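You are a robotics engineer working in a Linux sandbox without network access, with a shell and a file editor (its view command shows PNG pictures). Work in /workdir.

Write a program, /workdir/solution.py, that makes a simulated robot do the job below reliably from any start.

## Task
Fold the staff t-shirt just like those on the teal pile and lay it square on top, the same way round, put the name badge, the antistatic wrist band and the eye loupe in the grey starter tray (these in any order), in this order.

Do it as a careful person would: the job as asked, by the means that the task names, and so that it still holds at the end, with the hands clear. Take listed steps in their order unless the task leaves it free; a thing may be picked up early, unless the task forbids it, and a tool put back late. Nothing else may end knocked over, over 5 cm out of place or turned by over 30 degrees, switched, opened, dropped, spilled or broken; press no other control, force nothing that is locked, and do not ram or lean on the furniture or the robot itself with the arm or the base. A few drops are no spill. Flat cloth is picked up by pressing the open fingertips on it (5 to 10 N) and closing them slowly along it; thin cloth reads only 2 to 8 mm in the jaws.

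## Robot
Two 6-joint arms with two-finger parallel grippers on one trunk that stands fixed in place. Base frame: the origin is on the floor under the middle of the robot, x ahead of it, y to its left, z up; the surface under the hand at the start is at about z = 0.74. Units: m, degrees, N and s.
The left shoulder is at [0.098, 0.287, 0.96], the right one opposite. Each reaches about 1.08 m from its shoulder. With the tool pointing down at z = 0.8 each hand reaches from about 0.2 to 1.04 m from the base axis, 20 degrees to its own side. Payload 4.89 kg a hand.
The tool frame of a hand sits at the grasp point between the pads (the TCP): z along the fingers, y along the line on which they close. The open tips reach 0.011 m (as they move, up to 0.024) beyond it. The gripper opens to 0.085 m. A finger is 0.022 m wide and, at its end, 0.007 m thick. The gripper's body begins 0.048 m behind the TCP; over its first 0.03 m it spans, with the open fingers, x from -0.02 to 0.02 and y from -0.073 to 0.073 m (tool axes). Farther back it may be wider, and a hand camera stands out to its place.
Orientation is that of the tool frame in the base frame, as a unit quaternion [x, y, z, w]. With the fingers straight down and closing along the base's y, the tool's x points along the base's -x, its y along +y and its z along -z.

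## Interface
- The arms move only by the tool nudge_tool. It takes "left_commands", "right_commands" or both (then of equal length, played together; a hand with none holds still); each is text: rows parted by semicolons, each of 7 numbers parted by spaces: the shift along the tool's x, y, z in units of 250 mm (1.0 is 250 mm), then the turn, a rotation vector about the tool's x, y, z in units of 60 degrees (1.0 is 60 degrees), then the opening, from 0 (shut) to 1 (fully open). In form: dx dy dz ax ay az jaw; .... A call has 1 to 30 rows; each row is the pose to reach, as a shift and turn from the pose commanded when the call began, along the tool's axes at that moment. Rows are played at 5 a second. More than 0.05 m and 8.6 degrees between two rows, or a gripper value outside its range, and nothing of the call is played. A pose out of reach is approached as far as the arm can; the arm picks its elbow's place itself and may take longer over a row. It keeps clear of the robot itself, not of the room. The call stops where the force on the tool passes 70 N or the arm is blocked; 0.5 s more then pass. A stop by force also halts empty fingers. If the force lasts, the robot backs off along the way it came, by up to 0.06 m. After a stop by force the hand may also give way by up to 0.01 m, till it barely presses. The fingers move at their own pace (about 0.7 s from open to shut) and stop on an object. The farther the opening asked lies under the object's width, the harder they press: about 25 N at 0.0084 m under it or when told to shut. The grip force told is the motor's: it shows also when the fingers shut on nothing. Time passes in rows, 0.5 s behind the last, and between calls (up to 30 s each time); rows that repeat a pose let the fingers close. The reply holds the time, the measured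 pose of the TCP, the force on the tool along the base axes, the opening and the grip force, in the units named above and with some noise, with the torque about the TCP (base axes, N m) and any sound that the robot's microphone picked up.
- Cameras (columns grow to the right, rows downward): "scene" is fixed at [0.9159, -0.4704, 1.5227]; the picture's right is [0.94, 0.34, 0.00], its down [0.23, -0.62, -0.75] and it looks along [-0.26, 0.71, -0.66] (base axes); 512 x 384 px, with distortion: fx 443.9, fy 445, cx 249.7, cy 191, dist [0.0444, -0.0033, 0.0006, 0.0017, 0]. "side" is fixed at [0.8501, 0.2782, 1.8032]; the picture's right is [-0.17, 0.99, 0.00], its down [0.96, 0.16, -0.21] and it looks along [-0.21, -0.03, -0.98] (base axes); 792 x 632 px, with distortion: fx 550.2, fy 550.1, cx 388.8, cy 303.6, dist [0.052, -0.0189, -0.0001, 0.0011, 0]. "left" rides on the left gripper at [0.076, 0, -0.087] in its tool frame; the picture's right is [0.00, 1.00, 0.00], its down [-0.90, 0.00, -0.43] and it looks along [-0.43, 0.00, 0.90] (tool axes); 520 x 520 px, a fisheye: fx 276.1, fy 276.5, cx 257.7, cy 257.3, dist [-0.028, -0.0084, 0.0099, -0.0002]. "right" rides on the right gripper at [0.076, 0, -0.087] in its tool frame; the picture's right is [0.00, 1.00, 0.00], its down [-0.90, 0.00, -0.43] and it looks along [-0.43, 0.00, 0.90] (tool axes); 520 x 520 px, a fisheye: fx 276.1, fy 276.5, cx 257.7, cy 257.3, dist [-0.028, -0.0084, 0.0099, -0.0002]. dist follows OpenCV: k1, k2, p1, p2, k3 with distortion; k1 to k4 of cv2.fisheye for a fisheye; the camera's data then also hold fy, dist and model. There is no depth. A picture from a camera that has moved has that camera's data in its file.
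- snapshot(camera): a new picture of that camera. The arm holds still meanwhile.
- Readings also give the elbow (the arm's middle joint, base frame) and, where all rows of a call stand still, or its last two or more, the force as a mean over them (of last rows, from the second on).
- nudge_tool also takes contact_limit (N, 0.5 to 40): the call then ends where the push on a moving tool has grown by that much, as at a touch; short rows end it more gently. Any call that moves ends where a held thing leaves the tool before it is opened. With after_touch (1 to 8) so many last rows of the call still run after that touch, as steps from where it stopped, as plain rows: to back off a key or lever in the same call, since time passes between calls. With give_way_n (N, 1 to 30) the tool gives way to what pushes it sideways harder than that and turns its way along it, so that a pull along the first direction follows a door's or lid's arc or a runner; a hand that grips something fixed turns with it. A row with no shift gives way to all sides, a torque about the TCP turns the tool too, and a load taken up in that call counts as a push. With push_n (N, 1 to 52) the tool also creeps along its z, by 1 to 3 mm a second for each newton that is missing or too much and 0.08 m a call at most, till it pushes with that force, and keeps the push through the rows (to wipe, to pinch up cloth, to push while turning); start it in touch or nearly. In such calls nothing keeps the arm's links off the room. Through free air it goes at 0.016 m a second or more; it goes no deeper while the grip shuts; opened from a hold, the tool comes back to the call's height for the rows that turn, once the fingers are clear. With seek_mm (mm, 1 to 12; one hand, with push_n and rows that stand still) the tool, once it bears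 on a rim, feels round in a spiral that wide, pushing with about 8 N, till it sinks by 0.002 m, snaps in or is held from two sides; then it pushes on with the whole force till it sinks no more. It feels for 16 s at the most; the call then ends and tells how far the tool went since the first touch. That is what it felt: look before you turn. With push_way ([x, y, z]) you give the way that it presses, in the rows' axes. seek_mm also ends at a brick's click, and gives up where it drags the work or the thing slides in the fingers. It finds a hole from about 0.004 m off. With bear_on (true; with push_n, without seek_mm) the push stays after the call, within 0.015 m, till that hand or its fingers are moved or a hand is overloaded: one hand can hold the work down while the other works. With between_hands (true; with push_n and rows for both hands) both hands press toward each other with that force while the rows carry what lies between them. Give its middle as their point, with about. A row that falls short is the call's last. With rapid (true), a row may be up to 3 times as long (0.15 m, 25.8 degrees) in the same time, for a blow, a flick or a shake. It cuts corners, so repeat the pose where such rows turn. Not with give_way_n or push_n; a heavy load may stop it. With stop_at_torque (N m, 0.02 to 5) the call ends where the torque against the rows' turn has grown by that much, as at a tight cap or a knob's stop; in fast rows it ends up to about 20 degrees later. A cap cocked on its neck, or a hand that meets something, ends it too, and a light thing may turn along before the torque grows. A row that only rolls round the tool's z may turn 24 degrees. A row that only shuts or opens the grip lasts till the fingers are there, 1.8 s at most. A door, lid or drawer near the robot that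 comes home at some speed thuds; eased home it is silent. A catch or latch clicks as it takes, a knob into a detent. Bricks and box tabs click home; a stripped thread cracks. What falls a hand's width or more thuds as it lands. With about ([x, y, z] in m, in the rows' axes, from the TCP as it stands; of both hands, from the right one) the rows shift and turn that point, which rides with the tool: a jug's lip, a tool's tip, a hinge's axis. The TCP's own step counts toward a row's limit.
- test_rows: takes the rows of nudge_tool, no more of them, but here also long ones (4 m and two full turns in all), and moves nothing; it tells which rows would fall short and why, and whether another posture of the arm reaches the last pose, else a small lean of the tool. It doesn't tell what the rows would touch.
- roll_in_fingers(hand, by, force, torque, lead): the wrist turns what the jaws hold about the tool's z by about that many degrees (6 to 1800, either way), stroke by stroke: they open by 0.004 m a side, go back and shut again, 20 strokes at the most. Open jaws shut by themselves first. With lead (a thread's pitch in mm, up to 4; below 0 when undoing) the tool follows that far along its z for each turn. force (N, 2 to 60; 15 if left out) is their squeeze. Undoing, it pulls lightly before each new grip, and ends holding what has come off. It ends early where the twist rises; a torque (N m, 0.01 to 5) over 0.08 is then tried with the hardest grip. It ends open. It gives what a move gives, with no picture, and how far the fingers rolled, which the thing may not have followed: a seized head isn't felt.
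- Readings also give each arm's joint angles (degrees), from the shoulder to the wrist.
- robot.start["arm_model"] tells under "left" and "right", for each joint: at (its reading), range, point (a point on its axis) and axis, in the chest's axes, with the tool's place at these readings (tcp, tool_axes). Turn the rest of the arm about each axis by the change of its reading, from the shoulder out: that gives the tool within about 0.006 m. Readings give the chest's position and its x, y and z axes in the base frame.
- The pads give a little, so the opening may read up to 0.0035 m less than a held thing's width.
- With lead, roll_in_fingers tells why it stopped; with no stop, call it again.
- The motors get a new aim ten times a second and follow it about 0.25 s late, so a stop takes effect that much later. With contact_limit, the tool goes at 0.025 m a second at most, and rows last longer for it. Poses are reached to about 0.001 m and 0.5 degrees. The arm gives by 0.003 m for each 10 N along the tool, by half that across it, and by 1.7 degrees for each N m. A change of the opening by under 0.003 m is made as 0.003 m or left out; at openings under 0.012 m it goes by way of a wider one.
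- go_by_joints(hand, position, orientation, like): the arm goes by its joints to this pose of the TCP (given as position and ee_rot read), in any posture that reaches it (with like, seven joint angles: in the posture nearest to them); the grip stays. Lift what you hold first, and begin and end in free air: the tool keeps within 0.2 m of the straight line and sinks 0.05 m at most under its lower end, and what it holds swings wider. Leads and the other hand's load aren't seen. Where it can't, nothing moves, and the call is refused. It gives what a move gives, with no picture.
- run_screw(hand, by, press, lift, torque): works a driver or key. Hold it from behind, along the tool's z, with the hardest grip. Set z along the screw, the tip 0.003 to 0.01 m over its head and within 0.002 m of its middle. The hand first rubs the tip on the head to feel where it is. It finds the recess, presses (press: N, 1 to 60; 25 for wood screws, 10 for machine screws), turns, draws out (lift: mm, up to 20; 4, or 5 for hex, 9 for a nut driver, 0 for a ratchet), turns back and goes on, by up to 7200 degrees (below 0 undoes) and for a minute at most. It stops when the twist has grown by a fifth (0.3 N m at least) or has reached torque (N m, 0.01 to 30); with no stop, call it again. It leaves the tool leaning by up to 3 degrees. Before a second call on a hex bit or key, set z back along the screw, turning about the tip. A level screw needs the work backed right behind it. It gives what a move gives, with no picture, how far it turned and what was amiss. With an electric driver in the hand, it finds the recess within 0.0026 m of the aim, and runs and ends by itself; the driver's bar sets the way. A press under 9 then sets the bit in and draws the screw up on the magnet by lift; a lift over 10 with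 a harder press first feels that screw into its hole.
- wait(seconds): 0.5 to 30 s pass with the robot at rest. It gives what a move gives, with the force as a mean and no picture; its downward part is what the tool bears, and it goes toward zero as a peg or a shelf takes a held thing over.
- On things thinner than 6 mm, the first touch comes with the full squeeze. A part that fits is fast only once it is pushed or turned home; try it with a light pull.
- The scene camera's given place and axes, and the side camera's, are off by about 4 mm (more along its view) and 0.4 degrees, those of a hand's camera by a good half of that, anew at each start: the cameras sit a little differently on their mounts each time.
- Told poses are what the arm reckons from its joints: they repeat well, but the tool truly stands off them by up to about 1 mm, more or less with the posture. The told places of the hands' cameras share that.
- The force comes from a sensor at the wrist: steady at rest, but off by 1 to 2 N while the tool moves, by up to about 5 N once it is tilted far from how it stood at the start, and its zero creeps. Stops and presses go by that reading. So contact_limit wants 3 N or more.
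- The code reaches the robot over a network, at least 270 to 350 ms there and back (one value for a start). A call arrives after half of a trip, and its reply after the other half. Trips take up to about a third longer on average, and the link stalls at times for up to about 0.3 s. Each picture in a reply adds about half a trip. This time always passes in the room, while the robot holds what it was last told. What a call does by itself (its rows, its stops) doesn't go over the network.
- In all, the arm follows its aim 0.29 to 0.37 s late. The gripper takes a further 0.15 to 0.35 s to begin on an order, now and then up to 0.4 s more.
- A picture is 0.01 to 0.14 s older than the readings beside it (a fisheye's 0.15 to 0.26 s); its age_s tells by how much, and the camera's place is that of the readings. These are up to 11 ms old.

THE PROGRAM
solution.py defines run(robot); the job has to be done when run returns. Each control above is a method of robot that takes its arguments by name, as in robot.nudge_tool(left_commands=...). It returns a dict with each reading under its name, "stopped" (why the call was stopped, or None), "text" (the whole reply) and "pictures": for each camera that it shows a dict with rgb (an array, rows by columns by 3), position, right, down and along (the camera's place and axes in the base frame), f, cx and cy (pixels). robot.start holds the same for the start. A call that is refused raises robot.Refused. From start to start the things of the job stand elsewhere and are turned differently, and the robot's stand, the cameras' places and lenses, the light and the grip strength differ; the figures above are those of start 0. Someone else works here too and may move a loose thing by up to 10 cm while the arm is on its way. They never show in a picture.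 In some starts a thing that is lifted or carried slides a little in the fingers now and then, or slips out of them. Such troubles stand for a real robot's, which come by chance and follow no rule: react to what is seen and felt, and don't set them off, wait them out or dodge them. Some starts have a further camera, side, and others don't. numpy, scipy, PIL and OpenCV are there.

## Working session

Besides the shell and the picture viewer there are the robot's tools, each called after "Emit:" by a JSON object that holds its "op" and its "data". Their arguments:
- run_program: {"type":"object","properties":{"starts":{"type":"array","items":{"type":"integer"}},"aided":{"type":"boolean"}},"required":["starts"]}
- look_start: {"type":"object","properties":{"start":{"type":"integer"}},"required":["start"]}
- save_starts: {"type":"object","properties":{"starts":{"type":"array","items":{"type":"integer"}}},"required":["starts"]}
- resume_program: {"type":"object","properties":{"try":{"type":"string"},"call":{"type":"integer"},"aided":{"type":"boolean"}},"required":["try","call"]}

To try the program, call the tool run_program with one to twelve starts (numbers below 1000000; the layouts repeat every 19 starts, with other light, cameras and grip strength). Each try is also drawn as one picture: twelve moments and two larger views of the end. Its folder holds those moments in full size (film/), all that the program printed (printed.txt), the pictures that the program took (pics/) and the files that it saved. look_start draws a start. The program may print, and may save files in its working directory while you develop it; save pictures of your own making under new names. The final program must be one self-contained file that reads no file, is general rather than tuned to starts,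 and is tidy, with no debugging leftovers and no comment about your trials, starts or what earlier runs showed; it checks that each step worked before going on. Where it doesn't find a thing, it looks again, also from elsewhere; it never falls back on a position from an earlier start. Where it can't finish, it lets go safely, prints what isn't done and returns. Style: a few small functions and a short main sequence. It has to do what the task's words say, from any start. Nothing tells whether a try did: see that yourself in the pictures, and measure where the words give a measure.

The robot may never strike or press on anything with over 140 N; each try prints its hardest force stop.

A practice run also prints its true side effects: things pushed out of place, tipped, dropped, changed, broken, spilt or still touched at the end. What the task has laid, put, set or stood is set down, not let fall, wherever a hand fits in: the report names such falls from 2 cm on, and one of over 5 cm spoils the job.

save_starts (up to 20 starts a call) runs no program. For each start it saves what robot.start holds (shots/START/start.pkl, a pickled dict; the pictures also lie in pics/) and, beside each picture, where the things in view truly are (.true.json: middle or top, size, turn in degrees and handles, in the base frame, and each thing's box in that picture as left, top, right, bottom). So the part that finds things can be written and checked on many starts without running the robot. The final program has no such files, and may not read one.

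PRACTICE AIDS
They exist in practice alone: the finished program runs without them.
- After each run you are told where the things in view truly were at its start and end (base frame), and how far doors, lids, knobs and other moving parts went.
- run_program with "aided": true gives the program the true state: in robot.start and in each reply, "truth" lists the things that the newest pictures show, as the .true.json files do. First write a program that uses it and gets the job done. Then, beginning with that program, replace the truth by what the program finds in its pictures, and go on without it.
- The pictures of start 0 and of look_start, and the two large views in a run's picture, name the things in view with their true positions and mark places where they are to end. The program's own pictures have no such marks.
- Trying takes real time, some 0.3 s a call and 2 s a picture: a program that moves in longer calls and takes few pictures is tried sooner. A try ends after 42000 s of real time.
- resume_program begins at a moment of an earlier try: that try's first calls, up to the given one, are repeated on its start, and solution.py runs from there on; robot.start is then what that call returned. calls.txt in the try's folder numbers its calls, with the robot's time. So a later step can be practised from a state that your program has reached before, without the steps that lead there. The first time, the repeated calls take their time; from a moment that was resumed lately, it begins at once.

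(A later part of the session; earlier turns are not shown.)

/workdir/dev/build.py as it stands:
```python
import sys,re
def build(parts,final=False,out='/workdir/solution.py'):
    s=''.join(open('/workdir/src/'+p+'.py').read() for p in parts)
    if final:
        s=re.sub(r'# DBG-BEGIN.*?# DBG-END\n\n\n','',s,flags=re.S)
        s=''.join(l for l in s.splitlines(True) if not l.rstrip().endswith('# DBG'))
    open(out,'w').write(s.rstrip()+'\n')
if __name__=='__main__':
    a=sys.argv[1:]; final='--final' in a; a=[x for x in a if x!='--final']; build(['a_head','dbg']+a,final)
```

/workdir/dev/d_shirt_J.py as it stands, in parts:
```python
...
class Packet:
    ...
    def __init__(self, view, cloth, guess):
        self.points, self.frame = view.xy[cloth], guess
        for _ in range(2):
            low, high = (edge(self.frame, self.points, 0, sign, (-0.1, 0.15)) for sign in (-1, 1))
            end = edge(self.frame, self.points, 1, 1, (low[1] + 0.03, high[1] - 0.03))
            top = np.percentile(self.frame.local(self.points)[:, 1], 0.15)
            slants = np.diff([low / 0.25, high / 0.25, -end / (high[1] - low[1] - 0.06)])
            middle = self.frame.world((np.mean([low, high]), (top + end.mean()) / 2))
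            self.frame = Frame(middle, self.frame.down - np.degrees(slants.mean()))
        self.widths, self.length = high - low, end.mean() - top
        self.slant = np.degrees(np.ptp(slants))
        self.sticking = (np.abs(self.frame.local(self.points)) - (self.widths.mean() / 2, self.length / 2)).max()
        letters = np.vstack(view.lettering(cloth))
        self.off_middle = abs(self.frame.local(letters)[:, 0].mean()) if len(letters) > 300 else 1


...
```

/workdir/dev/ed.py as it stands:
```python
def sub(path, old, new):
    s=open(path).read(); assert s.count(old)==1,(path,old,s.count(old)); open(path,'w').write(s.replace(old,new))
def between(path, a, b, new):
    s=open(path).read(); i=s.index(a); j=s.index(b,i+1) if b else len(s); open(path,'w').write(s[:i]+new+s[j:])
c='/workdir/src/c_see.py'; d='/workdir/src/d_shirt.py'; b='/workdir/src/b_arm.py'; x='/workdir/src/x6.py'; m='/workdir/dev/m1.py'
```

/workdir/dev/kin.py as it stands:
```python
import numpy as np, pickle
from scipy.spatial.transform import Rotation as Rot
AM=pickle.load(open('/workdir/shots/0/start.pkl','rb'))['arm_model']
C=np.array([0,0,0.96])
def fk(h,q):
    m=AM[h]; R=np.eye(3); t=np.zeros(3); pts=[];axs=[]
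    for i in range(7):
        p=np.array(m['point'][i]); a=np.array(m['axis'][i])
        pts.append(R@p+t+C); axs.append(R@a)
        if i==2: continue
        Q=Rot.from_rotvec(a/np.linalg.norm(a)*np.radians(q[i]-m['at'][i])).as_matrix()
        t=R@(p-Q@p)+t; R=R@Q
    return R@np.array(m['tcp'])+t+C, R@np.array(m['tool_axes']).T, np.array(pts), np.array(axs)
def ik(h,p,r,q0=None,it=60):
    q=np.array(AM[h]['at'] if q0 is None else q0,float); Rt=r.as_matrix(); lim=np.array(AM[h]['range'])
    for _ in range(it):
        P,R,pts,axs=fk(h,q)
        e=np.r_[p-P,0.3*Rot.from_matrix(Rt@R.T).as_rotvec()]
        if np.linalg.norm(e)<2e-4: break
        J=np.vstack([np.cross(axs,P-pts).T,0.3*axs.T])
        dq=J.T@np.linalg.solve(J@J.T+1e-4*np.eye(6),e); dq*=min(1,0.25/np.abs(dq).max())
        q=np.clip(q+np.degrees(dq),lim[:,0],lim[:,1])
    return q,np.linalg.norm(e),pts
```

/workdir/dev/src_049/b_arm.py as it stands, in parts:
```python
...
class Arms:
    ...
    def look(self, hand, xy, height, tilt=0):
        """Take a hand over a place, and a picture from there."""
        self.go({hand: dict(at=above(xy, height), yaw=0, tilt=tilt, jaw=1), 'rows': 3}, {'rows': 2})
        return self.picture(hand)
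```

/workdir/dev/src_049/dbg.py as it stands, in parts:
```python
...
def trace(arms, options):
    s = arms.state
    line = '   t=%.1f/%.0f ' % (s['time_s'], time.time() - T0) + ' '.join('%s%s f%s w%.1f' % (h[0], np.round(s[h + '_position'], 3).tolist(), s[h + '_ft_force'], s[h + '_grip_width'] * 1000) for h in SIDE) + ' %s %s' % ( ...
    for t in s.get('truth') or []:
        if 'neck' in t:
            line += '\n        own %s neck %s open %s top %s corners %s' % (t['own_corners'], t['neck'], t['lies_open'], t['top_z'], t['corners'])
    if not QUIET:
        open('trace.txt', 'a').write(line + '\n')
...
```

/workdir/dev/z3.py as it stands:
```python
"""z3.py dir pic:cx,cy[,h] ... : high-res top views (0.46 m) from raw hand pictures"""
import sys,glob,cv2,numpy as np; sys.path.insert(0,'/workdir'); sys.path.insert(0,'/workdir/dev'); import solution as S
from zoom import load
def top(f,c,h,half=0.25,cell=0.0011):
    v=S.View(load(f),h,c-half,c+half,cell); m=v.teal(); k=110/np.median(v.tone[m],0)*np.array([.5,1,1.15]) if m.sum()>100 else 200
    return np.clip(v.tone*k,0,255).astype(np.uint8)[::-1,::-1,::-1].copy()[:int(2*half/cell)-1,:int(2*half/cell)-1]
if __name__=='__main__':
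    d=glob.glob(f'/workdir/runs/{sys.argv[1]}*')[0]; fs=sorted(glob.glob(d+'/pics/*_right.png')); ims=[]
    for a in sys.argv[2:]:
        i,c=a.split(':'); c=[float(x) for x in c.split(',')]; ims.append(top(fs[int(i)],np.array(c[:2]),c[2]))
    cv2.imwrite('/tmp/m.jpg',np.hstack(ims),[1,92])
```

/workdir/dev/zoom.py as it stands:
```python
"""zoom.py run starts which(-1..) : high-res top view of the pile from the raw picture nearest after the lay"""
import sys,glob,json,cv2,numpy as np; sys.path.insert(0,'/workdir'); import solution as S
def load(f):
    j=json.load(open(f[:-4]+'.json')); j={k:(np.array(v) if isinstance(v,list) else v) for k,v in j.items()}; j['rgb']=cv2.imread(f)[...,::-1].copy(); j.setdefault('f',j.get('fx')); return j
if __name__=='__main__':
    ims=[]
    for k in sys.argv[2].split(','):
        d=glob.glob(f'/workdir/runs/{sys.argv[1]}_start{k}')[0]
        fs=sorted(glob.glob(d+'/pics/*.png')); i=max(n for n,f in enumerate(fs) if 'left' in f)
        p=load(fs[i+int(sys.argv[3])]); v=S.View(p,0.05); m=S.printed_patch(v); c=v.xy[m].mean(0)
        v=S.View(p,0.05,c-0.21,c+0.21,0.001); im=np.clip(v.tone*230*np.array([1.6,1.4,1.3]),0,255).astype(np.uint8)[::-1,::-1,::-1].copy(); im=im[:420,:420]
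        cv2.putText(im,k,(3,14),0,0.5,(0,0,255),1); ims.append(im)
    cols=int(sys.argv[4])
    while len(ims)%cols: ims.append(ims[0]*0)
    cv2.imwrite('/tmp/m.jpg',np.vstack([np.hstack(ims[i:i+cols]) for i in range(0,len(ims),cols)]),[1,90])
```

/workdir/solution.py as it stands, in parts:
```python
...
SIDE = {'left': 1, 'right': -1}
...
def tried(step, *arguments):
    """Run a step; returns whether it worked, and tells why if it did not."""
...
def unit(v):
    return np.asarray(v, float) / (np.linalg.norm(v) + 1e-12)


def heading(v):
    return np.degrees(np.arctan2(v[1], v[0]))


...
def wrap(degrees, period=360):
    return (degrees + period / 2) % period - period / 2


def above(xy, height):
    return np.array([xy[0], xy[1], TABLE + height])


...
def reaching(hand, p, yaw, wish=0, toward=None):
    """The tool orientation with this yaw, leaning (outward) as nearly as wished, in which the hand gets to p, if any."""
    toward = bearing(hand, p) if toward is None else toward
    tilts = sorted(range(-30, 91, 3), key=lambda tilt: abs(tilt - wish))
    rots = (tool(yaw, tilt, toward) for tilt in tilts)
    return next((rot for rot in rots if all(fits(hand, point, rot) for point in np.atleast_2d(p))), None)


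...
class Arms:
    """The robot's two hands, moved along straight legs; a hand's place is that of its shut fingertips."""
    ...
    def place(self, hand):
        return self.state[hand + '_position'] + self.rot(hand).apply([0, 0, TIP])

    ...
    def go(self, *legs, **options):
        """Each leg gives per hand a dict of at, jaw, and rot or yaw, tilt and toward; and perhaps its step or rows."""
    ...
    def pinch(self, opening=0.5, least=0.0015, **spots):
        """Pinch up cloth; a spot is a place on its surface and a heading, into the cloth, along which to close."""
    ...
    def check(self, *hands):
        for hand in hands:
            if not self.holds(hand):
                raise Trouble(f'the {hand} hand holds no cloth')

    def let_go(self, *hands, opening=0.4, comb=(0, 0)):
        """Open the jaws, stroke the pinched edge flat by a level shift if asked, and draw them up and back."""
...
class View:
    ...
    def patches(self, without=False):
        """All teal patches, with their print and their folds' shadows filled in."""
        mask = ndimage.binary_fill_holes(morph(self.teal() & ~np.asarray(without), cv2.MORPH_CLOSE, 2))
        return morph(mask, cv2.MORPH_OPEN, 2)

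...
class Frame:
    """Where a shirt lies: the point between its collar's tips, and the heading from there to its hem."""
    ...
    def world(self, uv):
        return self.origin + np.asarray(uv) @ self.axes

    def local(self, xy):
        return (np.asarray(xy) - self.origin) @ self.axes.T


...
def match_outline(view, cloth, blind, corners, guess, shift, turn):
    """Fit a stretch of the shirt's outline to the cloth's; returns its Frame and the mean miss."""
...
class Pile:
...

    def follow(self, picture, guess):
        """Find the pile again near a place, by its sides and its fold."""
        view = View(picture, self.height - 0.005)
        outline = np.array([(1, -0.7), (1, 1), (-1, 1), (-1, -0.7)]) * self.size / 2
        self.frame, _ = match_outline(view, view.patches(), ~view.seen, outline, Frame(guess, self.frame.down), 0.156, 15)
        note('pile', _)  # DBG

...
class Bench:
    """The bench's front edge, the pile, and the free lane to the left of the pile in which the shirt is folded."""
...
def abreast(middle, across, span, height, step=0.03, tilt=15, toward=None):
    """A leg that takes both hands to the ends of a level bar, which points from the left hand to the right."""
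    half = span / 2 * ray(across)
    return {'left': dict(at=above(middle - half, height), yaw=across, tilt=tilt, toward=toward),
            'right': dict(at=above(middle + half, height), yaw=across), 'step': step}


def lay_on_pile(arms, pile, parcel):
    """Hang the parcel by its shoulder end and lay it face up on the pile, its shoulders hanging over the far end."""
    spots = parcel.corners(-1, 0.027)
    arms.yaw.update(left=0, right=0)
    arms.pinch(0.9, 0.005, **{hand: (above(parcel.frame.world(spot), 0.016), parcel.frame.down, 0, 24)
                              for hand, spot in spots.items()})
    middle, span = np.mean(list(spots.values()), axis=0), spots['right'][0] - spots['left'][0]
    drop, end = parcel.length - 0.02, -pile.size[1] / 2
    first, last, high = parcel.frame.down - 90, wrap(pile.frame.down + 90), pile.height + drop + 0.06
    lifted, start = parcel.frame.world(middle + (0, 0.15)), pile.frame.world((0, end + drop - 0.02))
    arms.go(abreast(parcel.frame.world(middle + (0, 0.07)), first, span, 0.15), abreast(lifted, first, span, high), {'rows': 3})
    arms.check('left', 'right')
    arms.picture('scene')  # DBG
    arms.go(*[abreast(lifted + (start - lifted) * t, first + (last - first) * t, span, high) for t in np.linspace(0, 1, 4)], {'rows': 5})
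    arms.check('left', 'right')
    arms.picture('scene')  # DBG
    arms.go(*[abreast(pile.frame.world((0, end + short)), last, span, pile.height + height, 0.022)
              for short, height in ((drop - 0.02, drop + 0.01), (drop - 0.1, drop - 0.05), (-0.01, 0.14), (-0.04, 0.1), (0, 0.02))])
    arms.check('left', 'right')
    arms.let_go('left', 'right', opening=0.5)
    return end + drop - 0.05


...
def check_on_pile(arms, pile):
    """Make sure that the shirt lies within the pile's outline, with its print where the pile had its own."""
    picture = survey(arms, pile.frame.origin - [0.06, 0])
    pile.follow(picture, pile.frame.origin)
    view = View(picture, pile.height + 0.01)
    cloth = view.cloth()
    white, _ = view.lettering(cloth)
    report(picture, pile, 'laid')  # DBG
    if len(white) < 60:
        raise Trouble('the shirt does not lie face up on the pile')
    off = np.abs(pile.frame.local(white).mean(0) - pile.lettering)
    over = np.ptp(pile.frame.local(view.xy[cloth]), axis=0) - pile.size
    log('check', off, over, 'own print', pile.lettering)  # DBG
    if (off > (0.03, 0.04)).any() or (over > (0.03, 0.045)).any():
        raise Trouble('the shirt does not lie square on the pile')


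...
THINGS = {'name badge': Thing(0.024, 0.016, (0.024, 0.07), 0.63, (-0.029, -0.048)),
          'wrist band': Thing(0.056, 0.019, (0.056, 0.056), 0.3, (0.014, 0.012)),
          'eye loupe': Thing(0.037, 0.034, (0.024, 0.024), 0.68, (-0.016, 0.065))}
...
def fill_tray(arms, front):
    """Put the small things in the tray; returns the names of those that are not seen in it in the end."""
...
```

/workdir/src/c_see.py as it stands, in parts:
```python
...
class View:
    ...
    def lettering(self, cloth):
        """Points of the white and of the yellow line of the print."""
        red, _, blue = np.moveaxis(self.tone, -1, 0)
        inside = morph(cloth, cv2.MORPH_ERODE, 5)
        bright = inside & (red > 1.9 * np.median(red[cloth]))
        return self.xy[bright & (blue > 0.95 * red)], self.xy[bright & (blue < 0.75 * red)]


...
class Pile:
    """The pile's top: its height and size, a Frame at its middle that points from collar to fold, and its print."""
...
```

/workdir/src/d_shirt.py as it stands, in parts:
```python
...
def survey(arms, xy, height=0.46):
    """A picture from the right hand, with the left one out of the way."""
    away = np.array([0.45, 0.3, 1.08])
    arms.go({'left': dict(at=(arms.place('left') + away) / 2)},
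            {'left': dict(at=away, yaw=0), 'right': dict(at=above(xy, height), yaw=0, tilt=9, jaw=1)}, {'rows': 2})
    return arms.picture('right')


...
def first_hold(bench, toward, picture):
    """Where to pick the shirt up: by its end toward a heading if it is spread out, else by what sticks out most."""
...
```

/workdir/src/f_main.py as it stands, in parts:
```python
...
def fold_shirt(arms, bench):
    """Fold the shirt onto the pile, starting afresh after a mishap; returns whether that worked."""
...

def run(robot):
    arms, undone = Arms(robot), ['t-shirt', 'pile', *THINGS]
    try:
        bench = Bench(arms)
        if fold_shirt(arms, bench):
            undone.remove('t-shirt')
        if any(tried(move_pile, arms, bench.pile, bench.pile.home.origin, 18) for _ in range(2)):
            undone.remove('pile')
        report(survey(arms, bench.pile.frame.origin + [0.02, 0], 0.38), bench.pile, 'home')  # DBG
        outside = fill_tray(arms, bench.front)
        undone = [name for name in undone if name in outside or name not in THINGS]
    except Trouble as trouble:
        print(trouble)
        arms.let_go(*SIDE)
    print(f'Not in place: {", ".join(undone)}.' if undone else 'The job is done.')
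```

```bash
cd /workdir; for s in 644 627 633 639; do echo == $s; grep -v "^        own" runs/049_start$s/trace.txt | awk '/PILE past/{f=1} f{print} /PILE laid/{f=0}' | cut -c1-230; done
```

```text
== 644
# PILE past [0.585, -0.407] 182.823 [0.283, 0.354] 0.038
# pinching 1 [0.652, -0.287, 0.796] -87.177 6 0
# pinching -1 [0.653, -0.52, 0.796] -87.177 0 0
   t=307.7/6772 l[0.652, -0.283, 0.82] f[0.7, 0.7, 1.0] w43.2 r[0.654, -0.521, 0.822] f[0.1, -0.1, 1.1] w43.2  
   t=318.3/7109 l[0.652, -0.284, 0.808] f[0.2, 0.7, 6.8] w5.7 r[0.654, -0.52, 0.812] f[0.3, 2.6, 7.0] w8.1 {'push_n': 7, 'push_way': [0.0502, 0.002, 0.9987]} 
   t=322.5/7233 l[0.433, -0.289, 0.816] f[0.6, 1.0, 1.3] w2.4 r[0.433, -0.531, 0.819] f[1.5, 0.6, 2.1] w7.5  
   t=325.9/7311 l[0.446, -0.264, 0.892] f[-0.3, 1.2, -0.1] w42.3 r[0.412, -0.532, 0.908] f[0.3, 0.0, 0.0] w42.9  
   t=330.9/7316 l[0.45, 0.299, 1.106] f[0.1, 0.2, -0.1] w42.3 r[0.602, -0.407, 1.143] f[-0.3, -0.2, 0.2] w85.2  
# PILE laid [0.585, -0.407] 182.823 [0.283, 0.354] 0.038
== 627
# PILE past [0.548, -0.433] 179.333 [0.282, 0.352] 0.038
# pinching 1 [0.634, -0.326, 0.796] -90.667 12 0
# pinching -1 [0.636, -0.542, 0.796] -90.667 0 0
   t=311.8/6980 l[0.634, -0.323, 0.825] f[0.5, -0.1, 0.5] w42.4 r[0.637, -0.541, 0.822] f[-0.6, 0.5, 1.1] w42.4  
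   t=318.0/7188 l[0.634, -0.326, 0.808] f[-1.6, -0.5, 7.0] w6.0 r[0.637, -0.54, 0.811] f[-2.1, 1.0, 7.2] w7.2 {'push_n': 7, 'push_way': [0.1082, -0.0001, 0.9941]} 
   t=322.2/7334 l[0.406, -0.316, 0.815] f[3.4, -2.0, -0.3] w5.2 r[0.391, -0.538, 0.821] f[0.4, 1.0, 0.9] w6.8  
   t=325.4/7412 l[0.42, -0.292, 0.892] f[2.4, -1.5, -1.0] w42.4 r[0.371, -0.538, 0.91] f[-0.4, 0.4, -0.1] w42.8  
   t=330.8/7417 l[0.452, 0.299, 1.105] f[0.2, 0.0, 0.0] w42.4 r[0.566, -0.432, 1.143] f[-0.7, 0.7, 0.2] w85.2  
# PILE laid [0.548, -0.433] 179.333 [0.282, 0.352] 0.038
== 633
# PILE past [0.578, -0.403] 181.667 [0.282, 0.354] 0.038
# pinching 1 [0.673, -0.283, 0.796] -88.333 9 0
# pinching -1 [0.668, -0.517, 0.796] -88.333 0 0
   t=318.0/7341 l[0.672, -0.28, 0.823] f[0.1, 0.7, 0.0] w42.9 r[0.668, -0.516, 0.822] f[-0.4, -0.2, 0.1] w42.5  
   t=326.8/7567 l[0.673, -0.28, 0.811] f[-0.7, 1.4, 6.7] w6.2 r[0.667, -0.516, 0.811] f[-1.2, -0.6, 6.8] w6.2 {'push_n': 7, 'push_way': [0.0792, -0.0018, 0.9969]} 
   t=330.9/7674 l[0.428, -0.283, 0.816] f[-1.5, 0.9, 1.9] w5.9 r[0.425, -0.523, 0.818] f[1.0, 1.0, 0.8] w5.9  
   t=334.1/7722 l[0.442, -0.259, 0.892] f[-2.9, 1.5, 0.1] w42.9 r[0.404, -0.524, 0.907] f[-0.2, -0.1, -0.5] w43.3  
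   t=339.3/7725 l[0.451, 0.299, 1.106] f[1.1, 0.4, 0.1] w42.9 r[0.594, -0.402, 1.144] f[-0.4, -1.0, -0.3] w85.0  
# PILE laid [0.578, -0.403] 181.667 [0.282, 0.354] 0.038
== 639
# PILE past [0.622, -0.34] 180.667 [0.278, 0.354] 0.037
# pinching 1 [0.668, -0.233, 0.795] -89.333 0 0
# pinching -1 [0.673, -0.446, 0.795] -89.333 0 0
   t=320.6/7459 l[0.667, -0.234, 0.822] f[-0.5, -0.1, 0.5] w42.2 r[0.672, -0.445, 0.822] f[0.4, 0.1, 0.6] w41.9  
   t=330.0/7719 l[0.668, -0.234, 0.813] f[0.9, -0.4, 6.7] w6.9 r[0.672, -0.444, 0.812] f[-0.3, -1.1, 7.0] w6.9 {'push_n': 7, 'push_way': [-0.0, 0.0014, 1.0]} 
   t=334.1/7810 l[0.475, -0.227, 0.815] f[2.1, -0.1, 2.6] w4.0 r[0.466, -0.448, 0.82] f[1.1, 1.9, 0.7] w6.3  
   t=337.4/7857 l[0.488, -0.203, 0.891] f[0.7, 1.3, 0.3] w42.9 r[0.445, -0.449, 0.91] f[-0.4, 0.3, 0.2] w42.2  
   t=342.7/7860 l[0.452, 0.301, 1.103] f[-0.3, -0.2, -0.4] w42.9 r[0.639, -0.341, 1.144] f[0.5, 0.2, -0.3] w85.1  
# PILE laid [0.622, -0.34] 180.667 [0.278, 0.354] 0.037
```

```bash
cd /workdir; python3 dev/z4.py 049 past,laid 644 627 633 639
```

```text
(no output)
```

View /tmp/m.jpg

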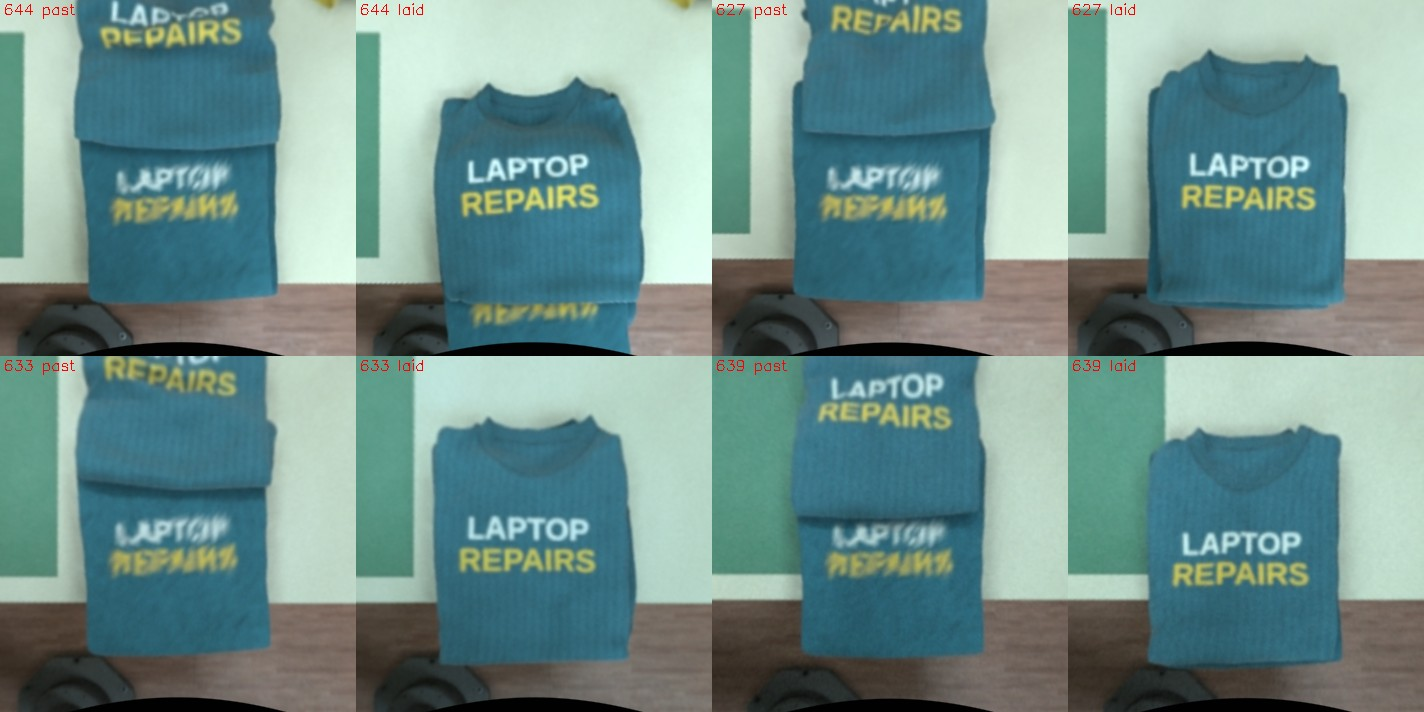

